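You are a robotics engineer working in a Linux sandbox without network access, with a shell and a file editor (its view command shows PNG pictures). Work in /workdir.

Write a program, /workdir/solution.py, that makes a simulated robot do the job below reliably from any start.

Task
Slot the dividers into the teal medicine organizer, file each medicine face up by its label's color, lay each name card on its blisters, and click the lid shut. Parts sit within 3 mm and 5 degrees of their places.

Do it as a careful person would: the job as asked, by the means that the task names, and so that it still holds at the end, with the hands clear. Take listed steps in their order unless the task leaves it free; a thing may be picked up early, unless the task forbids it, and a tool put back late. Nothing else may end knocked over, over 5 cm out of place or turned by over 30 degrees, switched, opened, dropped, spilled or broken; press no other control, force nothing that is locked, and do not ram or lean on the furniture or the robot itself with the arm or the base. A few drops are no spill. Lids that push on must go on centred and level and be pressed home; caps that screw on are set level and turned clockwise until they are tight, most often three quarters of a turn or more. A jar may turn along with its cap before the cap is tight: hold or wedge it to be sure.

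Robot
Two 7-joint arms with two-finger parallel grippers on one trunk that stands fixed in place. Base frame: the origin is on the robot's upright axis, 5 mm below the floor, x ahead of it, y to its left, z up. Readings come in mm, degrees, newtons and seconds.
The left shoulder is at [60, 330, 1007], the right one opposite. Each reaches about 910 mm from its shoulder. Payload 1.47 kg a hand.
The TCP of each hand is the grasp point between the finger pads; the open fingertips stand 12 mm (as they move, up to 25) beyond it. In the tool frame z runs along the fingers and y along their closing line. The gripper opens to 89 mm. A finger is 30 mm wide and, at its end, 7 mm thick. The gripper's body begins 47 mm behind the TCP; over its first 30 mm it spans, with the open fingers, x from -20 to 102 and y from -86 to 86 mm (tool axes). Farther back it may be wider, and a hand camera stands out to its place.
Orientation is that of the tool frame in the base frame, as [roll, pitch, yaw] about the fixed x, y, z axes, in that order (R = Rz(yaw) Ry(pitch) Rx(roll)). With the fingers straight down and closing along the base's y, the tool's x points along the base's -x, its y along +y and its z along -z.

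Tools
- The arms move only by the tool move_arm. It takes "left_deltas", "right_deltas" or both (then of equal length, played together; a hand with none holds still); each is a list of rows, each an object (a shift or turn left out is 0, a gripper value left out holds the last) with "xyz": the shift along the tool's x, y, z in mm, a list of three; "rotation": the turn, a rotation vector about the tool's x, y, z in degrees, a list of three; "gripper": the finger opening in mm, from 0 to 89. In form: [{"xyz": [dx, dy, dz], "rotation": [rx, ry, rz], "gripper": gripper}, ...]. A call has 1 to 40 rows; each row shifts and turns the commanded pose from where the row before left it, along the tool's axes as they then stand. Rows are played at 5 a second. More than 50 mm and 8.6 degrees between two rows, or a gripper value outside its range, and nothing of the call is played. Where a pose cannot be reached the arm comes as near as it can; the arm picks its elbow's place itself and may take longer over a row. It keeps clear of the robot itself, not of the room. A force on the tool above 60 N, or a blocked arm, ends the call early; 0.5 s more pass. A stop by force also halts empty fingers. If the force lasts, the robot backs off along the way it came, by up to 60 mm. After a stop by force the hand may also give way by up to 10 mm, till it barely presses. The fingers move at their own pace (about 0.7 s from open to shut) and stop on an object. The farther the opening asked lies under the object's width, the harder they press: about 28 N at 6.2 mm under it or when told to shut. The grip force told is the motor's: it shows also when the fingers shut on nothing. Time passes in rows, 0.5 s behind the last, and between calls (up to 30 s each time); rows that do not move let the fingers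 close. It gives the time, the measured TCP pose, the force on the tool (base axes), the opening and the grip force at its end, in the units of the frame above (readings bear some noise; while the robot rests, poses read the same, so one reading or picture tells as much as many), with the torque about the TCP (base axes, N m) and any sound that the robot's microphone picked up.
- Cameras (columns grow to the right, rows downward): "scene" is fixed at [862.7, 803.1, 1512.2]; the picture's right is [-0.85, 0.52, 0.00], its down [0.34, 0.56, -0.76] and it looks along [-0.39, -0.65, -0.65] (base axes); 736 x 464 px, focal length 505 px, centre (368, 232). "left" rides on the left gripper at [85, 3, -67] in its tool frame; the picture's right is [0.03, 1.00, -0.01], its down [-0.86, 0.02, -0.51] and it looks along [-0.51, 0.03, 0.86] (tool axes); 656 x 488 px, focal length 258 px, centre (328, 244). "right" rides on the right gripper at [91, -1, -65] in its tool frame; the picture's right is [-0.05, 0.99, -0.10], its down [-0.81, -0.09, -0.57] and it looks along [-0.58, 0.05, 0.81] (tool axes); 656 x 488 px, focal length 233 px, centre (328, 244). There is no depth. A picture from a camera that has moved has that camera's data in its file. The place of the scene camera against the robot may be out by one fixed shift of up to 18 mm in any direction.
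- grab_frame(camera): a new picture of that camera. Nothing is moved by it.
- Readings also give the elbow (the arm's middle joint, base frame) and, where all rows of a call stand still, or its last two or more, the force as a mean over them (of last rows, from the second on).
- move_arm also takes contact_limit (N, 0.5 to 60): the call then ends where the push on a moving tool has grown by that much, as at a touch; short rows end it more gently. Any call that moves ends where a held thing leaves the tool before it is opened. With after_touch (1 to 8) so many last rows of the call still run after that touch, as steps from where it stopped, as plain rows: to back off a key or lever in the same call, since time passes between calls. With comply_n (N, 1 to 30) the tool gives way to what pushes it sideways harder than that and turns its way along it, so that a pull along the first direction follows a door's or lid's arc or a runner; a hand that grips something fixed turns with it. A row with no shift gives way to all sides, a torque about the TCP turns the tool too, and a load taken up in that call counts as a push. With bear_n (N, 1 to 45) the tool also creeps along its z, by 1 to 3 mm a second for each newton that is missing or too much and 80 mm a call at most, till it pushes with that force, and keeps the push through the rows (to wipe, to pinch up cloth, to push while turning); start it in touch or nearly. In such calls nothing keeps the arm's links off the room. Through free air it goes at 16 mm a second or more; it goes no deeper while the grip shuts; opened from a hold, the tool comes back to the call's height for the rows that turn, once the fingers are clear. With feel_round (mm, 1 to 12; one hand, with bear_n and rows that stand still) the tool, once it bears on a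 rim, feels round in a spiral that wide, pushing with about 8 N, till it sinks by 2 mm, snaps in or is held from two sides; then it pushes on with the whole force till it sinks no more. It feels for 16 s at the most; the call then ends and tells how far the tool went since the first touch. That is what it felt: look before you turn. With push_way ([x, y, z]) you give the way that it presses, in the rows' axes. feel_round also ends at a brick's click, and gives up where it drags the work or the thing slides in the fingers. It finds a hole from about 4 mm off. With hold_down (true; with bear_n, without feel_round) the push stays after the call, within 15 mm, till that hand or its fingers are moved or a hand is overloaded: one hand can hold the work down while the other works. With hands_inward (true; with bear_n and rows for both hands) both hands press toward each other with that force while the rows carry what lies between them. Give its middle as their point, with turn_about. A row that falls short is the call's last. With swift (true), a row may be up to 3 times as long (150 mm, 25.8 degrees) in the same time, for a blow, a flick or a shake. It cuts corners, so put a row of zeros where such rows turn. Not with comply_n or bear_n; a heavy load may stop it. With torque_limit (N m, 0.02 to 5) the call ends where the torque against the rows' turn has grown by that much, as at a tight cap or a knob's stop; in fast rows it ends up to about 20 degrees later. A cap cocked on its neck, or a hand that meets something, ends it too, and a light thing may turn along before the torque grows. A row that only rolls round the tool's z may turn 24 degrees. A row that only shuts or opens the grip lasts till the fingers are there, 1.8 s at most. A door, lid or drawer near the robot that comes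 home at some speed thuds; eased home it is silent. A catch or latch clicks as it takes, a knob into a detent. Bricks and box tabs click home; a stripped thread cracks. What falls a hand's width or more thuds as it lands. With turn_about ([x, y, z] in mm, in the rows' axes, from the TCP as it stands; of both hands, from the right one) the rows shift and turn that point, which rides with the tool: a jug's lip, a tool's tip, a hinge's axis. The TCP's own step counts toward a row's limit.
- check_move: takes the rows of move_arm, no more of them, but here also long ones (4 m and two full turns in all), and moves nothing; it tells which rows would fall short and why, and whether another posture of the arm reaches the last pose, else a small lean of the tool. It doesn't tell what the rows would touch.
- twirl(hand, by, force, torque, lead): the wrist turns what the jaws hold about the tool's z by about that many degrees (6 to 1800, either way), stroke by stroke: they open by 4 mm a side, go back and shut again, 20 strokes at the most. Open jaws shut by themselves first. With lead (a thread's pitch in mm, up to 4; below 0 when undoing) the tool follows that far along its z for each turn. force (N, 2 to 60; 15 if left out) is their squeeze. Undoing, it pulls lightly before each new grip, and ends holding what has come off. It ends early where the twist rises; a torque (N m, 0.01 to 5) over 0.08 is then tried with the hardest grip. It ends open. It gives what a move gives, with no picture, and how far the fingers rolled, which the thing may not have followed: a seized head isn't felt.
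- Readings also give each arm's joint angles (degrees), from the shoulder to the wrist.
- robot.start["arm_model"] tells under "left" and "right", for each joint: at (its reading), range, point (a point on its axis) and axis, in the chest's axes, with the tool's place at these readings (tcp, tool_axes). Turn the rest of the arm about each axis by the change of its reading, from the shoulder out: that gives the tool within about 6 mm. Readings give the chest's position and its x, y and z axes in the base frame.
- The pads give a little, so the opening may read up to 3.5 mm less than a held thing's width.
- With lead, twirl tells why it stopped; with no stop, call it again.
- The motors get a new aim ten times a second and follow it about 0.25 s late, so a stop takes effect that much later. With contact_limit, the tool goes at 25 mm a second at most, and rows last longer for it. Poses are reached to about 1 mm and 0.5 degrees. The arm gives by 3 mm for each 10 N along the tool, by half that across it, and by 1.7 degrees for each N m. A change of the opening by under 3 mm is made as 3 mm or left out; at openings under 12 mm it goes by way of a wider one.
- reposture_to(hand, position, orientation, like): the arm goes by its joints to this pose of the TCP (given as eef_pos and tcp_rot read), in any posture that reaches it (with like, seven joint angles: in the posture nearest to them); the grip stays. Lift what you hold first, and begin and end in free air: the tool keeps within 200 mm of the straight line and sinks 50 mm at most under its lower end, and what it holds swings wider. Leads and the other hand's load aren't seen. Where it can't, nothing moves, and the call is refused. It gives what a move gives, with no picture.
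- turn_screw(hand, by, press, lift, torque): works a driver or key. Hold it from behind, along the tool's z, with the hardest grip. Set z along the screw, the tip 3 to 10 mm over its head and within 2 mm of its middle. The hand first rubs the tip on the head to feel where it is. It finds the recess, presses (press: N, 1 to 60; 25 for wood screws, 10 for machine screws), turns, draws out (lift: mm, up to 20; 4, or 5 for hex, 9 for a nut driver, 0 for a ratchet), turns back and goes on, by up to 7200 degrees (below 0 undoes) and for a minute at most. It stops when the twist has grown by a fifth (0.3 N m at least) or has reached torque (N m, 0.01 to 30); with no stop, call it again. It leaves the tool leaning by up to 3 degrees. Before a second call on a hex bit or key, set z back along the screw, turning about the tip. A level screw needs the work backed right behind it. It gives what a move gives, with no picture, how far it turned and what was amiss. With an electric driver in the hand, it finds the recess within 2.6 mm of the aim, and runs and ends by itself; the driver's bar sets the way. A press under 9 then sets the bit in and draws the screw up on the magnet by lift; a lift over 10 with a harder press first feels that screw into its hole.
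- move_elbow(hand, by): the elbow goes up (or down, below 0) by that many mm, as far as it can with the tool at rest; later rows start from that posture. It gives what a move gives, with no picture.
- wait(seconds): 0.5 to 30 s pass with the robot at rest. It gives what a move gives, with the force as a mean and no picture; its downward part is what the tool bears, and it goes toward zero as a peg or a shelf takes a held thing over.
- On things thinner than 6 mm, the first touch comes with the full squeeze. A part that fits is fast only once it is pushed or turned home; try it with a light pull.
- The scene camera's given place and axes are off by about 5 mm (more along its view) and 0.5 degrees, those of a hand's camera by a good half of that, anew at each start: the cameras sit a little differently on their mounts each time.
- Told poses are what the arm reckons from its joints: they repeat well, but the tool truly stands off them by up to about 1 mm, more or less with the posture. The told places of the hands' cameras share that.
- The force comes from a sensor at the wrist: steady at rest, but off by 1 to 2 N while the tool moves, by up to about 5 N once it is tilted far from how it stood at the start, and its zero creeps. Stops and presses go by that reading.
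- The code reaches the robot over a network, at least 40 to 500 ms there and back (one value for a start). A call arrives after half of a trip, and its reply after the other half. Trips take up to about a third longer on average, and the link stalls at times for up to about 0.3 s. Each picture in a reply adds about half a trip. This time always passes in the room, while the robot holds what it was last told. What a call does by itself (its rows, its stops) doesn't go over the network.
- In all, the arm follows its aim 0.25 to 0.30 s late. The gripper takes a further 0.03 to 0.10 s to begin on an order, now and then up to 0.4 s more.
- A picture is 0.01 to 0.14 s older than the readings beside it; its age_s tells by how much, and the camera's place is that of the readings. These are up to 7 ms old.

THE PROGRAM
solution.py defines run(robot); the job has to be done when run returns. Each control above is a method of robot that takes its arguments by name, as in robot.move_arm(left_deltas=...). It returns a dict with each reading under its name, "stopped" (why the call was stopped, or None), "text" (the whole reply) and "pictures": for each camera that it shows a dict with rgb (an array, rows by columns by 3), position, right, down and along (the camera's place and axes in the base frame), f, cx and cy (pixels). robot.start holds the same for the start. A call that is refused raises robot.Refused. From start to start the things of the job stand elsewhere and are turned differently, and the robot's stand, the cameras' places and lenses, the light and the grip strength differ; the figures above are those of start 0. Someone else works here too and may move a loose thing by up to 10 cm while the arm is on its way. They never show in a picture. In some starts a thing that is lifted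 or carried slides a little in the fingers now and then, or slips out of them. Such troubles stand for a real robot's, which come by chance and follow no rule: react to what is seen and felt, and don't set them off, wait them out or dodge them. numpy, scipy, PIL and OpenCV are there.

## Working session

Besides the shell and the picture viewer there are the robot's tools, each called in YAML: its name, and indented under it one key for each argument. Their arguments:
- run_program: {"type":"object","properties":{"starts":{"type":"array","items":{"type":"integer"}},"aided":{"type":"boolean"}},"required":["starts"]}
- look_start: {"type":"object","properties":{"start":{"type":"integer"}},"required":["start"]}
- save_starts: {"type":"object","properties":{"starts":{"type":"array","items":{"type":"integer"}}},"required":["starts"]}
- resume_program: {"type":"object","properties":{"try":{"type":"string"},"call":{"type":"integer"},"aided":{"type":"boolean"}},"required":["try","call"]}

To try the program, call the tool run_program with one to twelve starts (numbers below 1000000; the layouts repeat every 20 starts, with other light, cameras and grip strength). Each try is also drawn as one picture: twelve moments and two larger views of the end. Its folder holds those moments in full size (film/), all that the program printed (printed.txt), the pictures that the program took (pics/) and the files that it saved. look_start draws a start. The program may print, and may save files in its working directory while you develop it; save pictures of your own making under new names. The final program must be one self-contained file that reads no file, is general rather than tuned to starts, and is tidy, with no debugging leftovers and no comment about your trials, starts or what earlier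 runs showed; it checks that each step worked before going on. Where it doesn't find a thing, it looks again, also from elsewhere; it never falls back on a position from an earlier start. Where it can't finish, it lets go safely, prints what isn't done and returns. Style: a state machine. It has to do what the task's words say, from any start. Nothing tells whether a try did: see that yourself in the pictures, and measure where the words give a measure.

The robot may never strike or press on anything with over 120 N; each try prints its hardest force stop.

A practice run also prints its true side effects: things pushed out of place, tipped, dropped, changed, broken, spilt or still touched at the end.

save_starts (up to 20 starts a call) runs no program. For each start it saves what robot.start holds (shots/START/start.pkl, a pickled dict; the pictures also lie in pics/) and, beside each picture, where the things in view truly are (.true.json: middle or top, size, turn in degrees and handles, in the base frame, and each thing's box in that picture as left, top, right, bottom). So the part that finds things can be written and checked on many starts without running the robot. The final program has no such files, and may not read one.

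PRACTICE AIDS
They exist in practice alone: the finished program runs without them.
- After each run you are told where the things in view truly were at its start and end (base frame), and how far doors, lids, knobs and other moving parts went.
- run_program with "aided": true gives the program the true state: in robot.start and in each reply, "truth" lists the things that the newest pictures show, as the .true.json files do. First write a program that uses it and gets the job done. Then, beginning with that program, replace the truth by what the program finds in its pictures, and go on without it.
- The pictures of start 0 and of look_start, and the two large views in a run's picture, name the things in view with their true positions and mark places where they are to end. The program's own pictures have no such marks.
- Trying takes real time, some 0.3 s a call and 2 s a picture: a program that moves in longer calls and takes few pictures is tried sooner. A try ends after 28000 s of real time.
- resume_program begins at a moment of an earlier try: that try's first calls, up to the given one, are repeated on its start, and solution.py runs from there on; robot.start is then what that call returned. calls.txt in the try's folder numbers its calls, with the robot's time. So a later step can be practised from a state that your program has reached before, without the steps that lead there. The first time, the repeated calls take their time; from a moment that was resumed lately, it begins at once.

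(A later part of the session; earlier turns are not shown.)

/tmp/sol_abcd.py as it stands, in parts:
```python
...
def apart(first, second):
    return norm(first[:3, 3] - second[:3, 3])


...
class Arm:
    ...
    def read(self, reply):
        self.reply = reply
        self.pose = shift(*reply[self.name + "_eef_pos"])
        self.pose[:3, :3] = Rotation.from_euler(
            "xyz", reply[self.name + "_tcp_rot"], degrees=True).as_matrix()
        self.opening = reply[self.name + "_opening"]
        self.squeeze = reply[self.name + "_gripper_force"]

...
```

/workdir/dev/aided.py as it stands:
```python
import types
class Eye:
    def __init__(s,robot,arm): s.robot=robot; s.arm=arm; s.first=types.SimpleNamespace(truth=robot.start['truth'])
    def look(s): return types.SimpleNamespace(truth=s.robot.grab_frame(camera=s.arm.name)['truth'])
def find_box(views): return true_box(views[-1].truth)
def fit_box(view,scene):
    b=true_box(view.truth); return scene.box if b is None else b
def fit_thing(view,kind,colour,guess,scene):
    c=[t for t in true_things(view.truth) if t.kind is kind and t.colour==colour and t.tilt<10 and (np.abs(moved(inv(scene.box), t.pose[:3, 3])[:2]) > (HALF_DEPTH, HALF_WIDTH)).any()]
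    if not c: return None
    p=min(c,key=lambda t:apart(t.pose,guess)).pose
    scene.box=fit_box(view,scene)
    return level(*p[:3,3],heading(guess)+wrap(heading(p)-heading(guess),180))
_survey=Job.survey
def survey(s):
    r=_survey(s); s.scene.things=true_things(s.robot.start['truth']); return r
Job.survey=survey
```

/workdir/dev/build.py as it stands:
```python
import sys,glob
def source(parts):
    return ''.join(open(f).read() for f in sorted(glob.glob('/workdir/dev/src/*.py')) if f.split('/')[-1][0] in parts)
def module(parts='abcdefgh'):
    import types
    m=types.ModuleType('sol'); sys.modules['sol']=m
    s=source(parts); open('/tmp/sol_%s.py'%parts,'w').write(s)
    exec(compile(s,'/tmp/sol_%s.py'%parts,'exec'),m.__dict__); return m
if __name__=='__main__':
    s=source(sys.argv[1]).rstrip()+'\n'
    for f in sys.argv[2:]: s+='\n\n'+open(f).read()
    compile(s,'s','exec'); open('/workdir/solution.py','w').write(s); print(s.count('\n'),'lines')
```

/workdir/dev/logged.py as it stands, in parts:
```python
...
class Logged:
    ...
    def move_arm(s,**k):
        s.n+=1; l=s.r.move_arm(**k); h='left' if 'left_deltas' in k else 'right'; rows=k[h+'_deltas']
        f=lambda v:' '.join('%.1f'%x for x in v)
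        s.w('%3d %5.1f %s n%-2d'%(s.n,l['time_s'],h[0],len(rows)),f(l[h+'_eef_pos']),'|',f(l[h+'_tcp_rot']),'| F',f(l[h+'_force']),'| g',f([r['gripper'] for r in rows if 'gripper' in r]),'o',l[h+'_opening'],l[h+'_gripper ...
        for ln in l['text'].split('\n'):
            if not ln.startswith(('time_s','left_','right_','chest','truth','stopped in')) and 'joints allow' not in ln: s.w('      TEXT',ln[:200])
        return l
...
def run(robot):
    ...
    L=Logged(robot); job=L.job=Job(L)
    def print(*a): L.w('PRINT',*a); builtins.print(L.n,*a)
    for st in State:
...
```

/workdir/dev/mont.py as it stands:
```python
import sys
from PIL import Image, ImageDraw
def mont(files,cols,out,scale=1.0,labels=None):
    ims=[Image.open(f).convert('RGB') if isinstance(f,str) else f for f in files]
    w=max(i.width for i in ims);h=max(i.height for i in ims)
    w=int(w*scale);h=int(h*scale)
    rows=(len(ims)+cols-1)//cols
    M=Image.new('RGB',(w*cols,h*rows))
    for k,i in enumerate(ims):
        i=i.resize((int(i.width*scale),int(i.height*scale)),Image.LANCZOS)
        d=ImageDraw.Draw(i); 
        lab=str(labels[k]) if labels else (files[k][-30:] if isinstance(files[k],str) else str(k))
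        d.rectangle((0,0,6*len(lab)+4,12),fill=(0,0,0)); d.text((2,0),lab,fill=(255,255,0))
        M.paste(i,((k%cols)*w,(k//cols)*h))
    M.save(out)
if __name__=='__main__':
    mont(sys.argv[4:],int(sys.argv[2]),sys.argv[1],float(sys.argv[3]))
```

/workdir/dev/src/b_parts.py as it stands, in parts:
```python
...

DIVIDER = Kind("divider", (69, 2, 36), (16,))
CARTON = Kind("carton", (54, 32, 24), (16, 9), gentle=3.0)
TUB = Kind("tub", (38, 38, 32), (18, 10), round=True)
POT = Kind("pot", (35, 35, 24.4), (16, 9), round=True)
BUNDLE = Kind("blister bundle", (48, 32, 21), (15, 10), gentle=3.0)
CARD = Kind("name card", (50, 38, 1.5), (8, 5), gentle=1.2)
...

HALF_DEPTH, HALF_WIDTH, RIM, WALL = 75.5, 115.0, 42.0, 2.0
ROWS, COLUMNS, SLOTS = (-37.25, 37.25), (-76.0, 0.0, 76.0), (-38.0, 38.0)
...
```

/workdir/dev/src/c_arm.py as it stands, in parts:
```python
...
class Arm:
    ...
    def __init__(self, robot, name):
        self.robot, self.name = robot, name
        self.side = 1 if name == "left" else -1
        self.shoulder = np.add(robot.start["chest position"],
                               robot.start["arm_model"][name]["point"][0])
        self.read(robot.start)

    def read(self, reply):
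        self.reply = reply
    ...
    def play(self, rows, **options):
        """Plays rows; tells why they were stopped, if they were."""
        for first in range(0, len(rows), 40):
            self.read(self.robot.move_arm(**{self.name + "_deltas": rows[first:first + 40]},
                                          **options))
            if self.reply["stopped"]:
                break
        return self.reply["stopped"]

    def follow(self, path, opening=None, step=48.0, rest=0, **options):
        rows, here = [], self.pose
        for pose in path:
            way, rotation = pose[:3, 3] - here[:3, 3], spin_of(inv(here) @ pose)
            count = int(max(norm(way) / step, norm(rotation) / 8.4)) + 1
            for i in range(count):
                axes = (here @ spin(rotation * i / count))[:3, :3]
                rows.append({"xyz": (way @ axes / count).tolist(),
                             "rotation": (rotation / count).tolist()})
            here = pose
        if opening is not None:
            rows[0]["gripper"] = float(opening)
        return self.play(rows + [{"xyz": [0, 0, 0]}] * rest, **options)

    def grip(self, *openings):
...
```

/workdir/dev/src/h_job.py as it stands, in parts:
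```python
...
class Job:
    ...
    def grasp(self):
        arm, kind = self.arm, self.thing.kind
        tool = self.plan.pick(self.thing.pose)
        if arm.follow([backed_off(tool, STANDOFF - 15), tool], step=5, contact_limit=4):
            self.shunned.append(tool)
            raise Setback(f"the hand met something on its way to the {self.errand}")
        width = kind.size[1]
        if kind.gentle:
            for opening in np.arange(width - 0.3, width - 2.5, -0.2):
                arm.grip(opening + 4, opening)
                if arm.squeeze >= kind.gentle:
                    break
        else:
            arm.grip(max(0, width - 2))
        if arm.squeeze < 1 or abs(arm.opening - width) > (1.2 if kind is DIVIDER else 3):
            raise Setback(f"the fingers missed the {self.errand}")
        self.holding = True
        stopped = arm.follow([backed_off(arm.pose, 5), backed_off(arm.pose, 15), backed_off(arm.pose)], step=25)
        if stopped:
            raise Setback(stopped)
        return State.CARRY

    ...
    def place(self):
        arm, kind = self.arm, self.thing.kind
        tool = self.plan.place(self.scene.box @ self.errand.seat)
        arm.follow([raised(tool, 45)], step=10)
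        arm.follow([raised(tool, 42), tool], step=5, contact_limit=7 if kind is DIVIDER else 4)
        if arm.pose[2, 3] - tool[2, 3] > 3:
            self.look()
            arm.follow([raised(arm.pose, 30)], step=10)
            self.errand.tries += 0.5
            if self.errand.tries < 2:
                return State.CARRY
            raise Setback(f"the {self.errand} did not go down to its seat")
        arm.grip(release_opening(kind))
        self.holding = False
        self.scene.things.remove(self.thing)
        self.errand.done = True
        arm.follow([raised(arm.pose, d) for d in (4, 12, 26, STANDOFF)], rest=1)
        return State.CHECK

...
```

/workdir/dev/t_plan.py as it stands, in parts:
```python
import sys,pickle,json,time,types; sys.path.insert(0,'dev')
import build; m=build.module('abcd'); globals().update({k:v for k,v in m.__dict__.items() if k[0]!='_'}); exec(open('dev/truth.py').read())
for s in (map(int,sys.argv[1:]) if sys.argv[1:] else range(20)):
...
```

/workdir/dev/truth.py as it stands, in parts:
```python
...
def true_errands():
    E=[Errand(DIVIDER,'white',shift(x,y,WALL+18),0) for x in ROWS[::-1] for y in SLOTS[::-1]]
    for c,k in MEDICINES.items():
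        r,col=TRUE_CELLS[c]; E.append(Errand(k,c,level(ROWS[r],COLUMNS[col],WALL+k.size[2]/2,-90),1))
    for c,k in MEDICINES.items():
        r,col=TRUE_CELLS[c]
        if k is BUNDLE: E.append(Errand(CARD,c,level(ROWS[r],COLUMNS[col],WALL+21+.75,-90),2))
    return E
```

View /workdir/runs/007_start2/film.png

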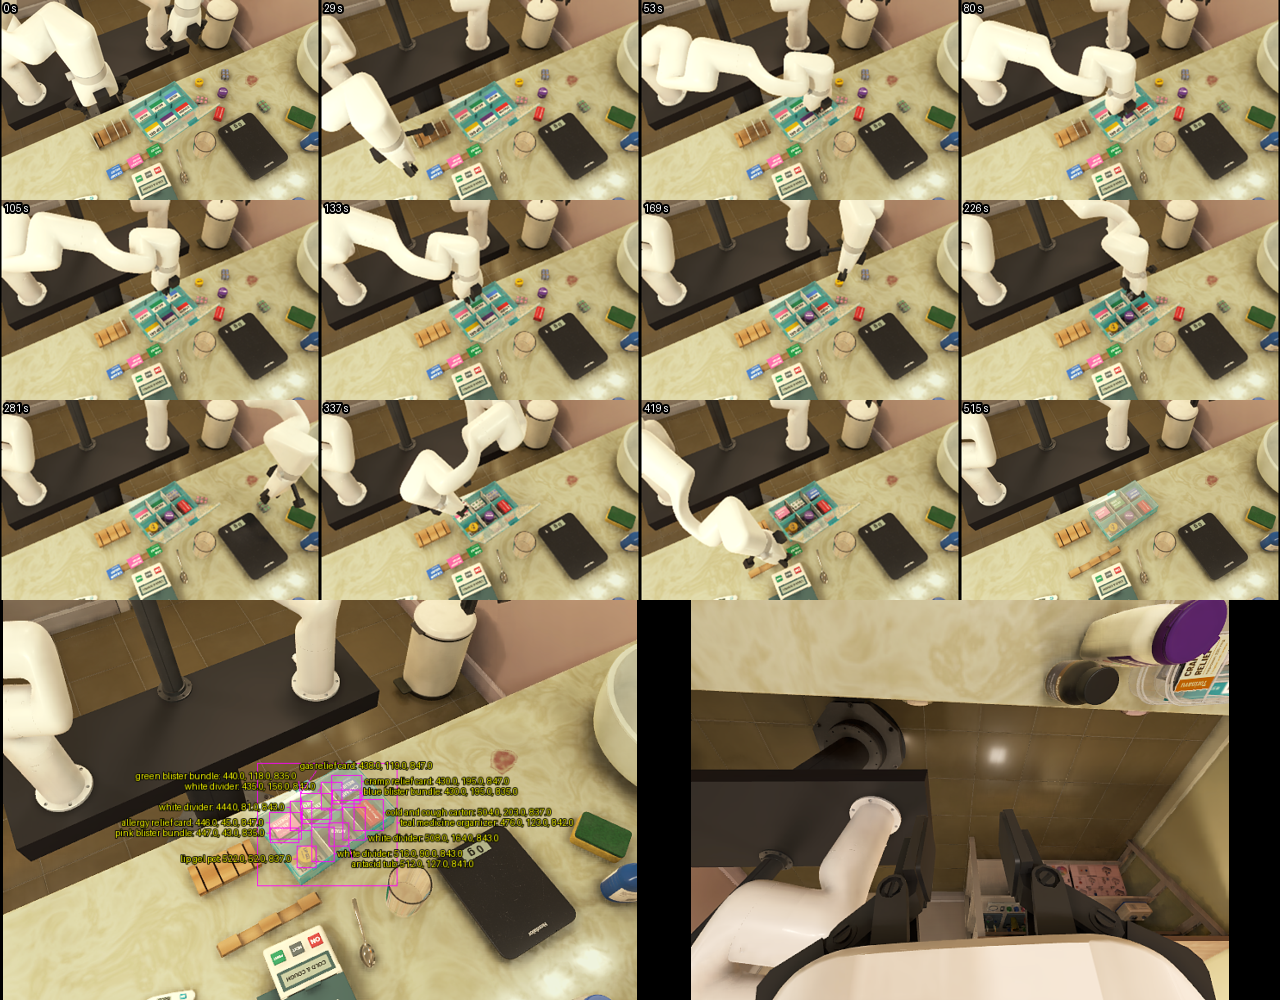

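```bash
cd /workdir; cat > dev/lg.py <<'E'
import sys,re
t=open('/workdir/runs/%s/log.txt'%sys.argv[1]).read()
t=re.sub(r'\n\s+err ',' e',t); t=re.sub(r' +',' ',t).replace('[ ','[').replace(' ]',']').replace('-0.0','0').replace('-0. ','0 ').replace('180.0','180').replace('the force on the tool changed by as much as was asked','force')
a,b=int(sys.argv[2]),int(sys.argv[3]); n=0
for l in t.split('\n'):
    m=re.match(r' ?(\d+) ',l)
    if m: n=int(m[1])
    if a<=n<=b and (len(sys.argv)<5 or re.search(sys.argv[4],l)): print(l.strip()[:210])
E
python3 dev/lg.py 007_start0 14 50; python3 dev/lg.py 007_start0 100 126;  python3 dev/lg.py 007_start0 232 260
```

```text
14 33.3 r n11 551.9 -136.4 1014.7 | 179.7 0.1 101.7 | F 0.0 -0.1 -0.1 | g 89.0 o 88.8 0.0 j3 -10 tw 99 e[0.9 0.4 0.3] [-0.3 -0.1 -0.3]
15 pic right
-- approach white divider cost 11 lean -20
16 36.8 r n12 300.2 -540.1 1086.5 | -179.7 0.4 38.8 | F -0.2 0.4 -0.3 | g o 88.8 0.1 j3 -31 tw 120 e[0. 0. -1.5] [0.3 -0.4 0.2]
17 40.7 l n16 485.2 23.3 925.6 | -179.8 -20.0 36.1 | F 0.0 0.1 0.1 | g 20.0 o 19.6 0.0 j3 98 tw 237 e[1. 0.3 2.3] [0.2 0 -0.1]
18 pic left
-- grasp
19 44.1 l n13 500.5 34.8 869.6 | -179.8 -20.0 36.1 | F -0.1 0.3 0.0 | g o 19.6 0.0 j3 106 tw 235 cont=4 e[-0.2 -0.1 -0.5] [0.2 0 -0.1]
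20 45.6 l n2 500.4 34.7 869.7 | -179.8 -20.0 36.0 | F 0.0 0.2 0.1 | g 0.0 o 2.0 23.9 j3 106 tw 235
21 47.0 l n4 483.0 22.6 928.3 | -180 -20.0 36.0 | F -0.6 0.4 -0.4 | g o 2.0 24.5 j3 97 tw 237 e[0.1 -0.7 -0.3] [-0.2 0. 0.]
-- carry
22 50.1 l n8 581.8 230.5 933.0 | 180 -19.9 -8.9 | F -0.3 0.2 0.0 | g o 2.0 24.2 j3 102 tw 171 e[0.1 0 0.2] [0. -0.1 -0.1]
23 pic left
-- place
24 52.3 l n2 581.6 230.9 916.3 | 179.8 -20.3 -8.8 | F -0.3 0.1 0.0 | g o 2.0 24.8 j3 108 tw 167 e[-0.1 -0.4 -0.1] [-0.1 0.3 -0.2]
25 55.2 l n10 582.6 231.0 873.5 | 180 -19.9 -9.4 | F -0.1 0.0 0.1 | g o 2.0 24.1 j3 120 tw 158 cont=7 STOP stopped in row 10 (left hand): the force on the to e[1.6 -0.6 -1.9] [-0.1 -0.1 0.4]
26 56.5 l n2 581.9 230.1 873.9 | 180 -19.8 -9.4 | F -0.1 0.3 0.2 | g 14.0 o 14.0 0.1 j3 120 tw 158
27 58.1 l n5 581.6 230.3 935.8 | 180 -19.9 -9.4 | F -0.1 0.1 0.0 | g o 14.0 0.0 j3 100 tw 169 e[-0.3 -0.1 -0.] [0 0.1 0.]
-- check
28 pic left
-- approach white divider cost 12 lean -20
29 62.0 l n12 299.0 538.8 1085.7 | -179.9 0.0 42.7 | F 0.0 -0.1 0.1 | g o 14.0 0.0 j3 23 tw 168 e[-1.6 0 -0.7] [0.1 0 -0.1]
30 65.8 r n15 511.0 -23.8 930.6 | 179.8 -20.0 36.4 | F -0.3 0.2 -0.1 | g 20.0 o 19.6 0.0 j3 6 tw 177 e[-1.5 -1.5 1.4] [-0.1 0. -0.4]
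31 pic right
-- grasp
32 69.3 r n13 529.8 -11.3 874.9 | 179.8 -20.0 35.9 | F -0.3 0.3 0.0 | g o 19.6 0.0 j3 6 tw 180 cont=4 e[0.6 -0.6 -0.5] [-0.2 0 0.1]
33 70.8 r n2 530.4 -12.0 875.1 | -180 -19.9 35.8 | F -0.1 0.5 0.5 | g 0.0 o 2.0 24.6 j3 6 tw 179
34 72.2 r n4 512.0 -24.5 933.5 | -179.9 -19.9 35.8 | F -0.1 0.2 -0.5 | g o 2.0 24.8 j3 6 tw 178 e[-1. -0.6 -0.5] [0.1 0. -0.]
-- carry
35 74.5 r n8 570.5 157.0 932.6 | 179.9 -19.7 -9.0 | F -0.2 0.0 -0.2 | g o 2.0 24.4 j3 -4 tw 244 e[0.4 -0.7 0.8] [-0.1 -0.3 -0.]
36 pic right
-- place
37 75.8 r n2 570.1 155.8 916.4 | -179.9 -20.5 -9.0 | F -0.1 0.0 -0.2 | g o 2.0 24.6 j3 -4 tw 245 e[0.5 0.6 -0.] [0.1 0.5 -0.]
38 78.7 r n10 569.7 157.2 874.0 | -179.9 -19.9 -9.0 | F -0.1 0.3 3.1 | g o 2.0 24.0 j3 -4 tw 246 cont=7 e[0.8 -0.7 -2.7] [0.1 -0.1 0.]
39 79.9 r n2 569.2 156.7 871.1 | -179.8 -19.9 -9.1 | F -0.2 0.1 -0.3 | g 14.0 o 14.0 0.0 j3 -4 tw 246
40 81.7 r n5 569.8 157.1 933.9 | -179.8 -19.9 -9.1 | F -0.5 0.2 -0.3 | g o 14.0 0.0 j3 -4 tw 244 e[0.8 -0.5 -0.6] [0. 0. -0.]
-- check
41 pic right
-- approach white divider cost 7 lean 0
42 86.6 r n19 301.1 -539.9 1087.3 | 179.7 -0.1 -93.8 | F -0.3 0.0 -0.1 | g o 14.0 0.1 j3 -33 tw 255 e[-0.3 -0.9 -2.3] [-0.3 0.1 -0.2]
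43 94.3 l n35 554.1 -34.7 936.6 | 179.8 -0.1 -144.2 | F -0.2 -0.2 -0.2 | g 14.0 o 14.0 0.0 j3 54 tw 91 e[-1.1 -0.4 0.5] [-0.2 0.1 0.2]
44 pic left
-- grasp
45 97.8 l n13 552.9 -34.9 874.5 | -179.9 0.1 -143.6 | F 0.0 -0.2 0.1 | g o 14.0 0.0 j3 51 tw 93 cont=4 e[0. 0.1 0.6] [0.1 -0.1 -0.4]
46 99.0 l n2 553.0 -34.9 875.8 | -179.8 0.1 -143.6 | F -0.1 -0.2 -0.1 | g 0.0 o 2.0 24.0 j3 51 tw 93
47 100.6 l n4 552.8 -34.7 937.2 | -179.8 0.1 -143.6 | F -0.2 -0.2 0.2 | g o 0.0 23.0 j3 53 tw 91 STOP stopped in row 4 (left hand): the held thing left e[-0.1 0.1 0.6] [0. 0. 0.]
PRINT grasp: stopped in row 4 (left hand): the held thing left the tool; the commanded pose is now the measured one
-- recover
48 pic left
49 102.1 l n2 552.8 -34.7 937.3 | -179.9 0.1 -143.6 | F -0.1 -0.3 0.1 | g 8.0 o 8.1 0.1 j3 53 tw 91
50 103.1 l n2 553.0 -34.9 955.0 | -179.8 0.0 -143.6 | F -0.2 -0.1 -0.1 | g o 8.1 0.2 j3 53 tw 90 e[0 -0.3 0.] [0.1 0.1 -0.]
100 pic left
-- place
101 194.4 l n2 493.0 129.7 902.5 | 180 0.1 81.0 | F 0.6 -0.6 -0.4 | g o 31.9 27.4 j3 40 tw 290 e[0. 0.7 0.5] [0 -0.1 0.]
102 197.2 l n10 492.3 130.1 863.3 | 179.7 -0.3 81.0 | F 0.0 0.0 0.0 | g o 31.9 27.5 j3 39 tw 293 cont=4 STOP stopped in row 10 (left hand): the force on the to e[0.3 -0.1 -5.3] [-0.3 0.3 0.]
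103 pic left
104 198.9 l n4 492.2 129.9 893.5 | 179.7 -0.3 81.0 | F 0.0 -0.2 -0.5 | g o 31.9 26.9 j3 39 tw 291 e[-0.2 -0.1 -0.2] [0 0. -0.]
-- carry
105 200.0 l n2 492.0 129.5 919.7 | -179.6 0.0 81.0 | F -0.2 -0.2 -0.4 | g o 31.9 27.4 j3 39 tw 289 e[-0.3 -0.3 0.3] [0.4 0. -0.]
106 pic left
-- place
107 201.3 l n2 492.3 130.4 902.5 | 179.8 0.2 81.0 | F -0.1 -0.3 -0.5 | g o 31.9 27.4 j3 39 tw 290 e[0.6 -0.1 0.5] [-0.2 -0.2 -0.]
108 204.2 l n10 492.8 129.5 863.3 | -179.8 0.0 81.0 | F -0.3 0.1 0.3 | g o 31.9 27.4 j3 38 tw 293 cont=4 STOP stopped in row 10 (left hand): the force on the to e[-0.2 0.5 -5.3] [0.2 0. 0.]
109 pic left
110 205.9 l n4 492.5 129.4 893.6 | -179.8 0.0 81.0 | F -0.1 -0.3 -0.5 | g o 31.9 27.4 j3 38 tw 290 e[-0.1 -0.3 -0.3] [0. 0. 0.]
-- carry
111 207.1 l n2 492.5 129.5 919.3 | 179.8 -0.3 81.0 | F 0.0 -0.4 -0.4 | g o 31.9 27.4 j3 38 tw 289 e[-0.2 0.2 0.7] [-0.2 0.3 0.]
112 pic left
-- place
113 208.4 l n2 492.1 130.1 902.8 | -180 0.2 81.0 | F -0.1 -0.2 -0.2 | g o 31.9 27.4 j3 38 tw 290 e[0.3 -0.3 0.2] [0. -0.2 0.]
114 211.1 l n10 492.7 129.6 866.5 | 179.9 0.2 81.0 | F -0.3 -0.6 0.6 | g o 31.9 27.8 j3 36 tw 292 cont=4 STOP stopped in row 10 (left hand): the force on the to e[-0.1 0.4 -8.5] [-0.1 -0.2 -0.]
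115 pic left
116 212.7 l n4 492.4 129.6 896.4 | -179.8 0.0 81.0 | F -0.2 -0.2 -0.3 | g o 31.9 27.9 j3 37 tw 290 e[0 -0.3 0.1] [0.3 0.2 -0.]
-- carry
117 213.8 l n2 492.3 129.9 920.8 | 179.8 0.1 81.0 | F -0.2 -0.2 -0.6 | g o 31.9 27.3 j3 37 tw 288 e[0.1 0 -0.8] [-0.2 -0.1 -0.]
118 pic left
-- place
119 215.2 l n2 492.3 129.9 902.3 | 179.9 0.1 81.0 | F -0.3 -0.2 -0.6 | g o 31.9 27.4 j3 37 tw 290 e[0.1 0 0.7] [-0.1 -0.1 -0.]
120 217.9 l n10 492.3 129.4 866.6 | -179.9 0.0 81.0 | F 0.0 -0.3 0.4 | g o 31.9 27.0 j3 36 tw 292 cont=4 STOP stopped in row 10 (left hand): the force on the to e[-0.4 0. -8.6] [0.1 0. 0.]
121 pic left
122 219.6 l n4 492.3 129.9 896.5 | -179.8 0.0 81.0 | F -0.4 0.1 -0.6 | g o 31.9 26.8 j3 36 tw 290 e[0.5 -0.1 0.1] [0.1 0 -0.]
PRINT place: the pink blister bundle did not go down to its seat
-- recover
123 pic left
124 221.1 l n2 492.4 129.8 896.5 | -179.9 0.0 81.0 | F -0.4 -0.1 -0.5 | g 38.0 o 38.1 0.0 j3 36 tw 290
125 222.8 l n4 492.8 129.3 954.9 | -179.9 0.0 81.0 | F -0.1 -0.2 -0.5 | g o 38.1 0.0 j3 36 tw 287 e[-0.4 0.5 0.1] [0 0 -0.]
126 224.5 l n2 492.8 129.2 954.7 | -179.9 0.0 81.0 | F -0.2 -0.1 -0.4 | g 89.0 o 88.8 0.0 j3 36 tw 287
232 419.3 r n19 299.9 -540.2 1086.2 | -179.9 0.1 -161.2 | F -0.5 -0.8 0.0 | g o 42.0 0.1 j3 -33 tw 322 e[0.3 0. -1.2] [0.1 -0.1 0.]
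233 424.8 l n23 678.4 223.1 1034.4 | 179.7 -0.2 -98.9 | F -0.2 0.4 -0.1 | g 80.0 o 80.1 0.1 j3 11 tw 94 e[-0.6 -1.2 0.5] [-0.3 0.2 -0.1]
234 pic left
235 426.1 l n2 676.3 223.1 1035.7 | -179.8 0.0 -98.8 | F -0.2 0.2 0.2 | g o 80.1 0.0 j3 11 tw 94 e[-0.4 -0.2 -0.8] [0.2 0 -0.2]
236 430.8 l n20 621.4 231.1 1018.2 | -179.8 0.0 -98.9 | F -0.3 0.1 0.2 | g 80.0 o 80.1 0.0 j3 12 tw 94 cont=6 e[0.2 0.4 -0.2] [0.2 0 -0.1]
237 pic left
238 432.9 l n6 649.7 226.5 1026.8 | 180 -0.1 -99.2 | F -0.5 -0.1 -0.1 | g 24.0 o 23.5 0.1 j3 12 tw 94 cont=6 e[0.4 -0.3 0.9] [0 0.1 0.2]
239 pic left
240 441.7 l n40 496.1 251.5 969.4 | -155.0 0.0 -99.0 | F -1.0 0.6 0.3 | g 24.0 o 23.5 0.4 j3 10 tw 87 cont=6
241 446.0 l n14 471.5 255.2 918.3 | -145.2 -0.1 -99.0 | F -1.1 0.6 0.2 | g o 23.5 0.1 j3 8 tw 85 cont=6 e[-0.1 -1.1 -2.] [-0.2 0.1 -0.1]
242 pic left
243 448.4 l n8 445.9 258.3 954.6 | -145.2 -0.1 -99.0 | F -0.4 0.6 0.3 | g o 23.5 0.1 j3 10 tw 84 e[1. 0.4 0.5] [0. 0 -0.]
-- latch
244 450.3 l n6 474.8 209.1 973.6 | -180 0.2 -104.9 | F -0.5 0.1 0.0 | g 0.0 o 0.0 22.7 j3 16 tw 90 e[-0.1 0. 0.4] [0. -0.2 0.2]
245 pic left
246 451.7 l n2 476.7 208.6 918.5 | -179.9 -0.1 -104.5 | F -0.5 0.3 0.0 | g o 0.0 22.2 j3 16 tw 91 e[0.4 0 0.5] [0.1 0.1 -0.1]
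247 454.6 l n14 476.7 208.8 902.0 | -179.9 -0.1 -104.5 | F -0.2 0.0 1.7 | g o 0.0 21.9 j3 16 tw 91 cont=3 STOP stopped in row 11 (left hand): the force on the to e[0.2 0. -11.] [0.1 0.1 -0.1]
248 456.5 l n6 477.3 208.6 895.0 | 180 0.0 -104.6 | F -2.8 0.5 9.8 | g o 0.0 22.0 j3 16 tw 91 bear=15
TEXT heard: click
249 458.0 l n4 476.3 209.4 919.9 | 179.8 0.0 -104.5 | F -0.6 -0.1 0.0 | g o 0.0 22.6 j3 16 tw 91 e[-0.5 1.2 5.1] [-0.2 0. -0.1]
250 461.6 l n16 477.8 209.2 895.3 | 179.8 0.0 -104.5 | F -0.1 -0.1 0.6 | g o 0.0 22.4 j3 16 tw 91 cont=3 STOP stopped in row 15 (left hand): the force on the to e[-0.4 -0.9 -5.3] [-0.2 0. -0.1]
251 463.1 l n4 476.8 209.0 995.8 | -179.8 0.1 -104.5 | F -0.6 0.1 0.0 | g o 0.0 23.1 j3 15 tw 90 e[0.4 0.9 -0.5] [0.4 -0.1 0.]
252 pic left
-- retire
253 465.9 l n10 301.6 540.6 1084.7 | -179.9 0.0 -47.3 | F -0.5 0.1 -0.1 | g o 0.0 22.9 j3 -11 tw 98 e[0.4 -1.5 0.3] [0.1 0. 0.2]
PRINT Not done: pink blister bundle
```

```bash
cd /workdir && python3 dev/lg.py 007_start0 0 9 | cut -c1-150; for r in 007_start0 007_start2 007_start9; do python3 - $r <<'E'
import re,sys
out=''
for l in open('/workdir/runs/%s/log.txt'%sys.argv[1]):
    if l.startswith('-- approach'): name=l[12:24].strip(); first=True
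    m=re.search(r'\| g ([\d.]+) ([\d.]+) o ([\d.]+) ([\d.]+)',l)
    if m:
        if first: out+='\n'+name+': '; first=False
        out+='%s>%s/%sN '%(m[2],m[3],m[4])
print(out)
E
done; grep -h -c STOP runs/007*/log.txt; cd runs/007_start0/pics; python3 /workdir/dev/mont.py /workdir/tmp/m.png 3 1 044_left.png 048_left.png 052_left.png 100_left.png 115_left.png 237_left.png
```

```text
-- survey
1 3.8 r n16 299.4 -540.0 1084.8 | 180 -0.3 78.8 | F 0.0 0.0 0.0 | g o 88.8 0.0 j3 -29 tw 78 e[-0.1 -0.8 0.2] [0 0.3 0.]
2 12.5 l n40 544.9 217.8 987.2 | 179.8 0.0 -107.9 | F -0.2 -0.3 0.2 | g 89.0 o 88.8 0.1 j3 20 tw 87
3 14.6 l n7 564.0 194.8 974.0 | -179.9 0.0 -150.0 | F 0.0 -0.2 -0.1 | g o 88.8 0.1 j3 23 tw 48 e[-0.2 -0.2 1.] [0.1 0 -0.]
4 pic left
5 17.0 l n7 608.9 421.0 1015.2 | -179.8 0.1 -125.7 | F 0.1 -0.1 0.2 | g 89.0 o 88.8 0.0 j3 11 tw 47 e[0 0.9 -0.2] [0.2 -0.1 0.1]
6 pic left
7 19.9 l n10 655.1 514.7 1015.3 | 179.8 0.0 -62.7 | F 0.1 -0.2 -0.1 | g 89.0 o 88.8 0.1 j3 3 tw 101 e[0 -0.3 -0.3] [-0.2 0. -0.1]
8 pic left
9 22.7 l n10 300.1 539.2 1084.8 | -180 0.0 -38.9 | F 0.2 0.2 -0.3 | g o 88.8 0.0 j3 -7 tw 104 e[0.4 0.6 0.2] [0. 0. 0.1]

pink blister: 31.7>31.9/1.1N 31.5>31.9/0.9N 31.3>31.9/2.5N 31.1>31.9/2.3N 30.9>31.9/2.7N 30.7>31.9/26.9N 
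blue blister: 31.7>31.9/0.9N 31.5>31.9/2.6N 31.3>31.9/2.5N 31.1>31.9/1.5N 30.9>31.9/2.8N 30.7>31.9/27.2N 
green bliste: 31.7>31.9/0.1N 31.5>31.9/1.8N 31.3>31.9/2.3N 31.1>31.9/2.3N 30.9>31.9/2.6N 30.7>31.9/27.0N 
red carton c: 31.7>31.9/0.4N 31.5>31.9/1.6N 31.3>31.9/1.9N 31.1>31.9/2.8N 30.9>31.9/1.5N 30.7>31.6/5.1N 
pink name ca: 37.7>38.1/1.0N 37.5>38.1/0.0N 37.3>38.1/2.4N 
blue name ca: 37.7>38.1/0.7N 37.5>38.1/0.5N 37.3>38.1/2.4N 
green name c: 37.7>38.1/1.2N 

blue blister: 31.7>32.0/0.3N 31.5>32.0/1.8N 31.3>32.0/0.9N 31.1>32.0/2.0N 30.9>32.0/2.6N 30.7>32.0/26.2N 
red carton c: 31.7>32.0/0.2N 31.5>32.0/2.1N 31.3>32.0/0.7N 31.1>32.0/1.8N 30.9>32.0/1.6N 30.7>32.0/2.6N 30.5>32.0/3.3N 
green bliste: 31.7>32.0/0.9N 31.5>32.0/0.3N 31.3>32.0/2.2N 31.1>32.0/2.7N 30.9>32.0/3.0N 
pink blister: 31.7>32.0/0.0N 31.5>32.0/1.5N 31.3>32.0/1.3N 31.1>32.0/3.2N 
blue name ca: 37.7>38.0/0.0N 37.5>38.0/1.8N 
pink name ca: 37.7>38.0/0.3N 37.5>38.0/1.8N 
green name c: 37.7>38.0/0.7N 37.5>38.0/2.0N 

red carton c: 31.7>32.0/0.1N 31.5>32.0/1.8N 31.3>32.0/0.3N 31.1>32.0/1.8N 30.9>32.0/2.7N 30.7>32.0/2.2N 30.5>32.0/2.7N 30.3>32.0/2.7N 30.1>31.6/4.4N 
green bliste: 31.7>32.0/0.6N 31.5>32.0/0.3N 31.3>32.0/1.3N 31.1>32.0/1.6N 30.9>32.0/3.0N 
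pink blister: 31.7>32.0/0.0N 31.5>32.0/1.8N 31.3>32.0/0.9N 31.1>32.0/2.2N 30.9>32.0/2.4N 30.7>32.0/24.6N 
blue blister: 31.7>32.0/0.1N 31.5>32.0/1.6N 31.3>32.0/2.9N 31.1>32.0/2.5N 30.9>32.0/2.9N 30.7>32.0/24.3N 
pink name ca: 37.7>38.0/0.6N 37.5>38.0/0.0N 37.3>37.6/2.5N 
blue name ca: 37.7>38.0/0.7N 37.5>38.0/2.2N 
green name c: 37.7>38.0/0.3N 37.5>38.0/0.0N 37.3>38.0/0.6N 37.1>38.0/2.3N 
12
6
9Traceback (most recent call last):
  File "/workdir/dev/mont.py", line 17, in <module>
    mont(sys.argv[4:],int(sys.argv[2]),sys.argv[1],float(sys.argv[3]))
    ~~~~^^^^^^^^^^^^^^^^^^^^^^^^^^^^^^^^^^^^^^^^^^^^^^^^^^^^^^^^^^^^^^
  File "/workdir/dev/mont.py", line 4, in mont
    ims=[Image.open(f).convert('RGB') if isinstance(f,str) else f for f in files]
         ~~~~~~~~~~^^^
    fp = builtins.open(filename, "rb")
FileNotFoundError: [Errno 2] No such file or directory: '044_left.png'
```

View /workdir/tmp/m.png

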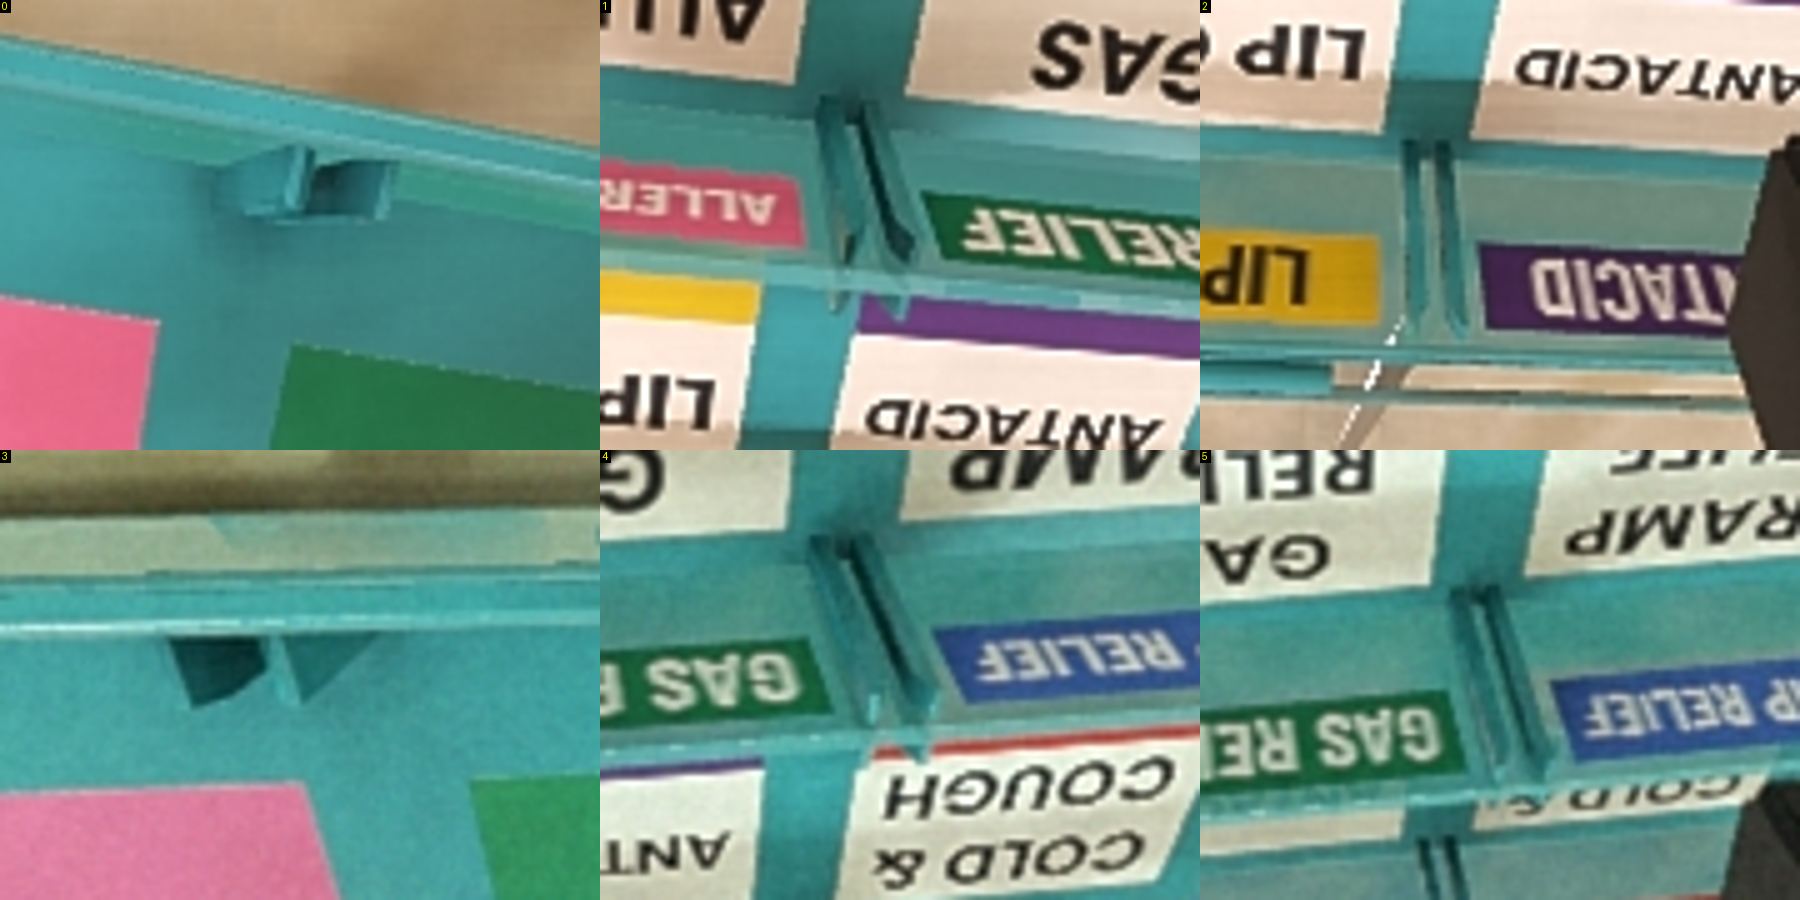

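```bash
cd /workdir && ls runs/007_start0/pics | grep png | tr '\n' ' ' | cut -c1-700; ls runs/007_start0/pics | wc -l; python3 dev/lg.py 007_start0 9 14 | cut -c1-150; grep -c " pic " runs/007_start0/log.txt; head -5 runs/007_start0/calls.txt
```

```text
000_left.png 000_right.png 000_scene.png 005_left.png 007_left.png 010_left.png 014_right.png 016_right.png 019_right.png 023_left.png 029_left.png 036_left.png 040_right.png 046_right.png 052_right.png 057_left.png 062_left.png 066_left.png 069_left.png 075_left.png 081_left.png 084_left.png 090_left.png 095_left.png 098_left.png 104_left.png 109_left.png 112_left.png 123_left.png 127_left.png 130_left.png 133_left.png 136_left.png 140_left.png 143_left.png 146_left.png 149_left.png 153_left.png 156_left.png 161_left.png 167_left.png 169_left.png 180_left.png 186_left.png 188_left.png 199_left.png 205_left.png 207_left.png 218_left.png 223_left.png 227_right.png 234_right.png 240_right.png 
130
9 22.7 l n10 300.1 539.2 1084.8 | -180 0.0 -38.9 | F 0.2 0.2 -0.3 | g o 88.8 0.0 j3 -7 tw 104 e[0.4 0.6 0.2] [0. 0. 0.1]
10 28.2 r n23 545.7 176.2 970.3 | 173.2 6.8 -179.1 | F -0.2 0.1 0.3 | g 89.0 o 88.8 0.0 j3 1 tw 45 e[0.3 -0.2 2.4] [0.3 0.3 -0.1]
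11 pic right
12 30.3 r n6 537.6 -34.9 1014.9 | 179.7 0.1 166.5 | F 0.0 0.1 -0.2 | g 89.0 o 88.8 0.1 j3 -2 tw 45 e[-0.2 -1. 0.1] [-0.3 -0.1 0.3]
13 pic right
14 33.3 r n11 551.9 -136.4 1014.7 | 179.7 0.1 101.7 | F 0.0 -0.1 -0.1 | g 89.0 o 88.8 0.0 j3 -10 tw 99 e[0.9 0.4 0.3] [-0.3 -0.1 -0.3]
62
1 3.8 s move_arm
2 12.5 s move_arm
3 14.6 s move_arm
4 14.7 s grab_frame
5 17.0 s move_arm
```

```bash
cd /workdir && cat > dev/data.py <<'E'
import pickle,glob,json,os,numpy as np
from PIL import Image
from mont import mont
class Rec(dict):
    @property
    def pic(s):
        p=json.load(open(s['file'][:-4]+'.json')); p={k:np.array(v) if isinstance(v,list) else v for k,v in p.items()}
        p['rgb']=np.array(Image.open(s['file']).convert('RGB')); return p
def load(run):
    d='/workdir/runs/'+run; L=pickle.load(open(d+'/log.pkl','rb'))
    fs=sorted((f for f in glob.glob(d+'/pics/*.png') if not os.path.basename(f).startswith('000_')),key=lambda f:int(os.path.basename(f).split('_')[0]))
    fs=fs[len(fs)-len(L['pics']):]
    recs=[Rec(r,file=f,run=run) for r,f in zip(L['pics'],fs)]
    assert all(r['cam'] in r['file'] for r in recs)
    st=dict(L['start']); st['pictures']={c:Rec(file=d+'/pics/000_%s.png'%c).pic for c in('left','right','scene')}
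    return st,recs
if __name__=='__main__':
    import sys
    ims=[];lab=[]
    for a in sys.argv[3:]:
        if '_' in a: R={r['n']:r for r in load(a)[1]}; nm=a
        else:
            n=min(k for k in R if k>=int(a)); ims.append(R[n]['file']); lab.append('%s %d %s'%(nm,n,R[n]['state']))
    mont(ims,int(sys.argv[1]),'/workdir/tmp/m.png',float(sys.argv[2]),lab)
E
python3 dev/data.py 3 1 007_start0 44 48 52 100 115 237; python3 - <<'E'
import sys; sys.path.insert(0,'/workdir/dev')
import data,numpy as np
st,R=data.load('007_start0')
for r in R:
    if r['n'] in (44,48,52): print(r['n'],[(t['centre'],t['yaw'],t['tilt']) for t in r['truth'] if t['name']=='white divider'][2:])
    if 88<r['n']<128: print(r['n'],[(np.round(np.array(t['centre'])-r['tool'][:3,3]).tolist(),t['yaw'],t['tilt']) for t in r['truth'] if t['name'].startswith('pink bl')])
E
```

```text
44 [([553.0, -35.0, 848.0], 126.0, 0), ([571.0, -61.0, 848.0], 126.0, 0)]
48 [([556.0, -31.0, 848.0], 126.0, 4), ([571.0, -61.0, 848.0], 126.0, 0)]
52 [([556.0, -31.0, 848.0], 126.0, 4), ([571.0, -61.0, 848.0], 126.0, 0)]
90 [([0.0, 0.0, -82.0], 179.0, 0)]
100 [([0.0, -1.0, -21.0], -99.0, 0)]
103 [([-0.0, -0.0, -23.0], -99.0, 1)]
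106 [([0.0, -0.0, -24.0], -99.0, 1)]
109 [([0.0, -0.0, -23.0], -99.0, 0)]
112 [([-0.0, -0.0, -26.0], -99.0, 1)]
115 [([-1.0, -1.0, -26.0], -99.0, 0)]
118 [([-0.0, 0.0, -27.0], -99.0, 0)]
121 [([-0.0, -0.0, -27.0], -99.0, 0)]
123 [([-0.0, -1.0, -26.0], -99.0, 0)]
127 [([-3.0, 1.0, -115.0], -103.0, 0)]
```

View /workdir/tmp/m.png

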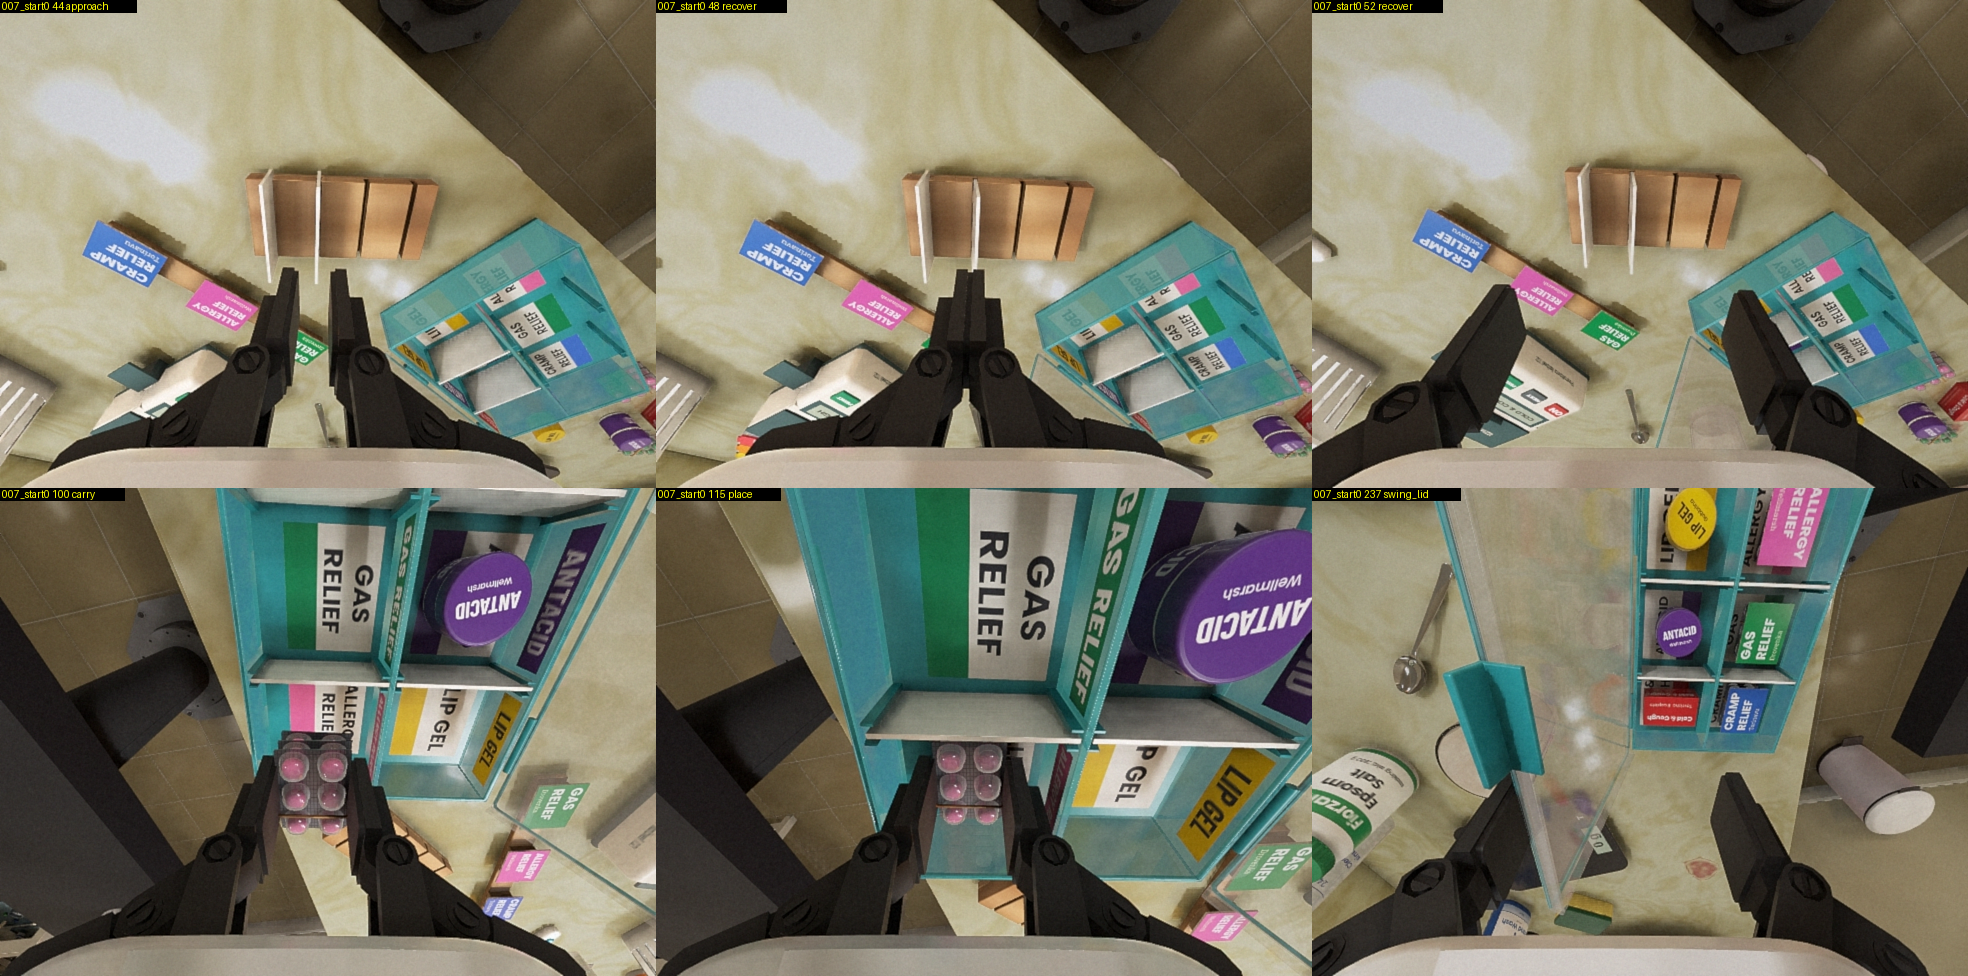

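```bash
cd /workdir && python3 - <<'E'
def sub(p,*pairs):
    s=open(p).read()
    for a,b in zip(pairs[::2],pairs[1::2]):
        assert a in s,(p,a)
        s=s.replace(a,b)
    open(p,'w').write(s)
sub('dev/src/b_parts.py','HALF_DEPTH, HALF_WIDTH, RIM, WALL = 75.5, 115.0, 42.0, 2.0','HALF_DEPTH, HALF_WIDTH, RIM, WALL, FLOOR = 75.5, 115.0, 42.0, 2.0, 4.0','gentle=3.0','gentle=1.5','(48, 32, 21)','(48, 32, 21.2)','(69, 2, 36), (16,)','(69, 2, 36), (20,)')
sub('dev/truth.py','WALL+18','FLOOR+18','WALL+k','FLOOR+k','WALL+21+','FLOOR+21.2+')
sub('dev/src/c_arm.py','''        self.read(robot.start)
''','''        self.read(robot.start)
        self.aim = self.pose
''','''        rows, here = [], self.pose
''','''        rows, here = [], self.aim
''','''        return self.play(rows + [{"xyz": [0, 0, 0]}] * rest, **options)
''','''        self.aim = here
        return self.play(rows + [{"xyz": [0, 0, 0]}] * rest, **options)
''','''                break
        return self.reply["stopped"]
''','''                break
        if self.reply["stopped"] or "bear_n" in options or apart(self.aim, self.pose) > 3:
            self.aim = self.pose
        return self.reply["stopped"]
''')
sub('dev/src/h_job.py','np.arange(width - 0.3,','np.arange(width - 0.55,','tool[2, 3] > 3:','tool[2, 3] > 10:')
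sub('dev/logged.py',"""'j3 %.0f tw %.0f'%(l[h+'_joint angles'][2],""","""'el %.0f j2 %.0f j3 %.0f tw %.0f'%(l[h+'_elbow'][2],l[h+'_joint angles'][1],l[h+'_joint angles'][2],""","l['stopped'][:50]","l['stopped'][11:].replace('the force on the tool changed by as much as was asked','force').replace('the commanded pose is now the measured one','')[:90]","builtins.print(L.n,*a)","builtins.print(L.n,' '.join(map(str,a))[:90] if 'Trace' not in str(a) and 'File' not in str(a) else a[0])")
open('dev/ed.py','w').write('''def sub(p,*pairs):
    s=open(p).read()
    for a,b in zip(pairs[::2],pairs[1::2]):
        assert a in s,(p,a)
        s=s.replace(a,b)
    open(p,'w').write(s)
def between(p,a,b,new):
    s=open(p).read(); i=s.index(a); j=s.index(b,i+1) if b else len(s)
    open(p,'w').write(s[:i]+new+s[j:])
''')
E
python3 dev/build.py abcdh dev/truth.py dev/aided.py dev/logged.py
```

```text
827 lines
```

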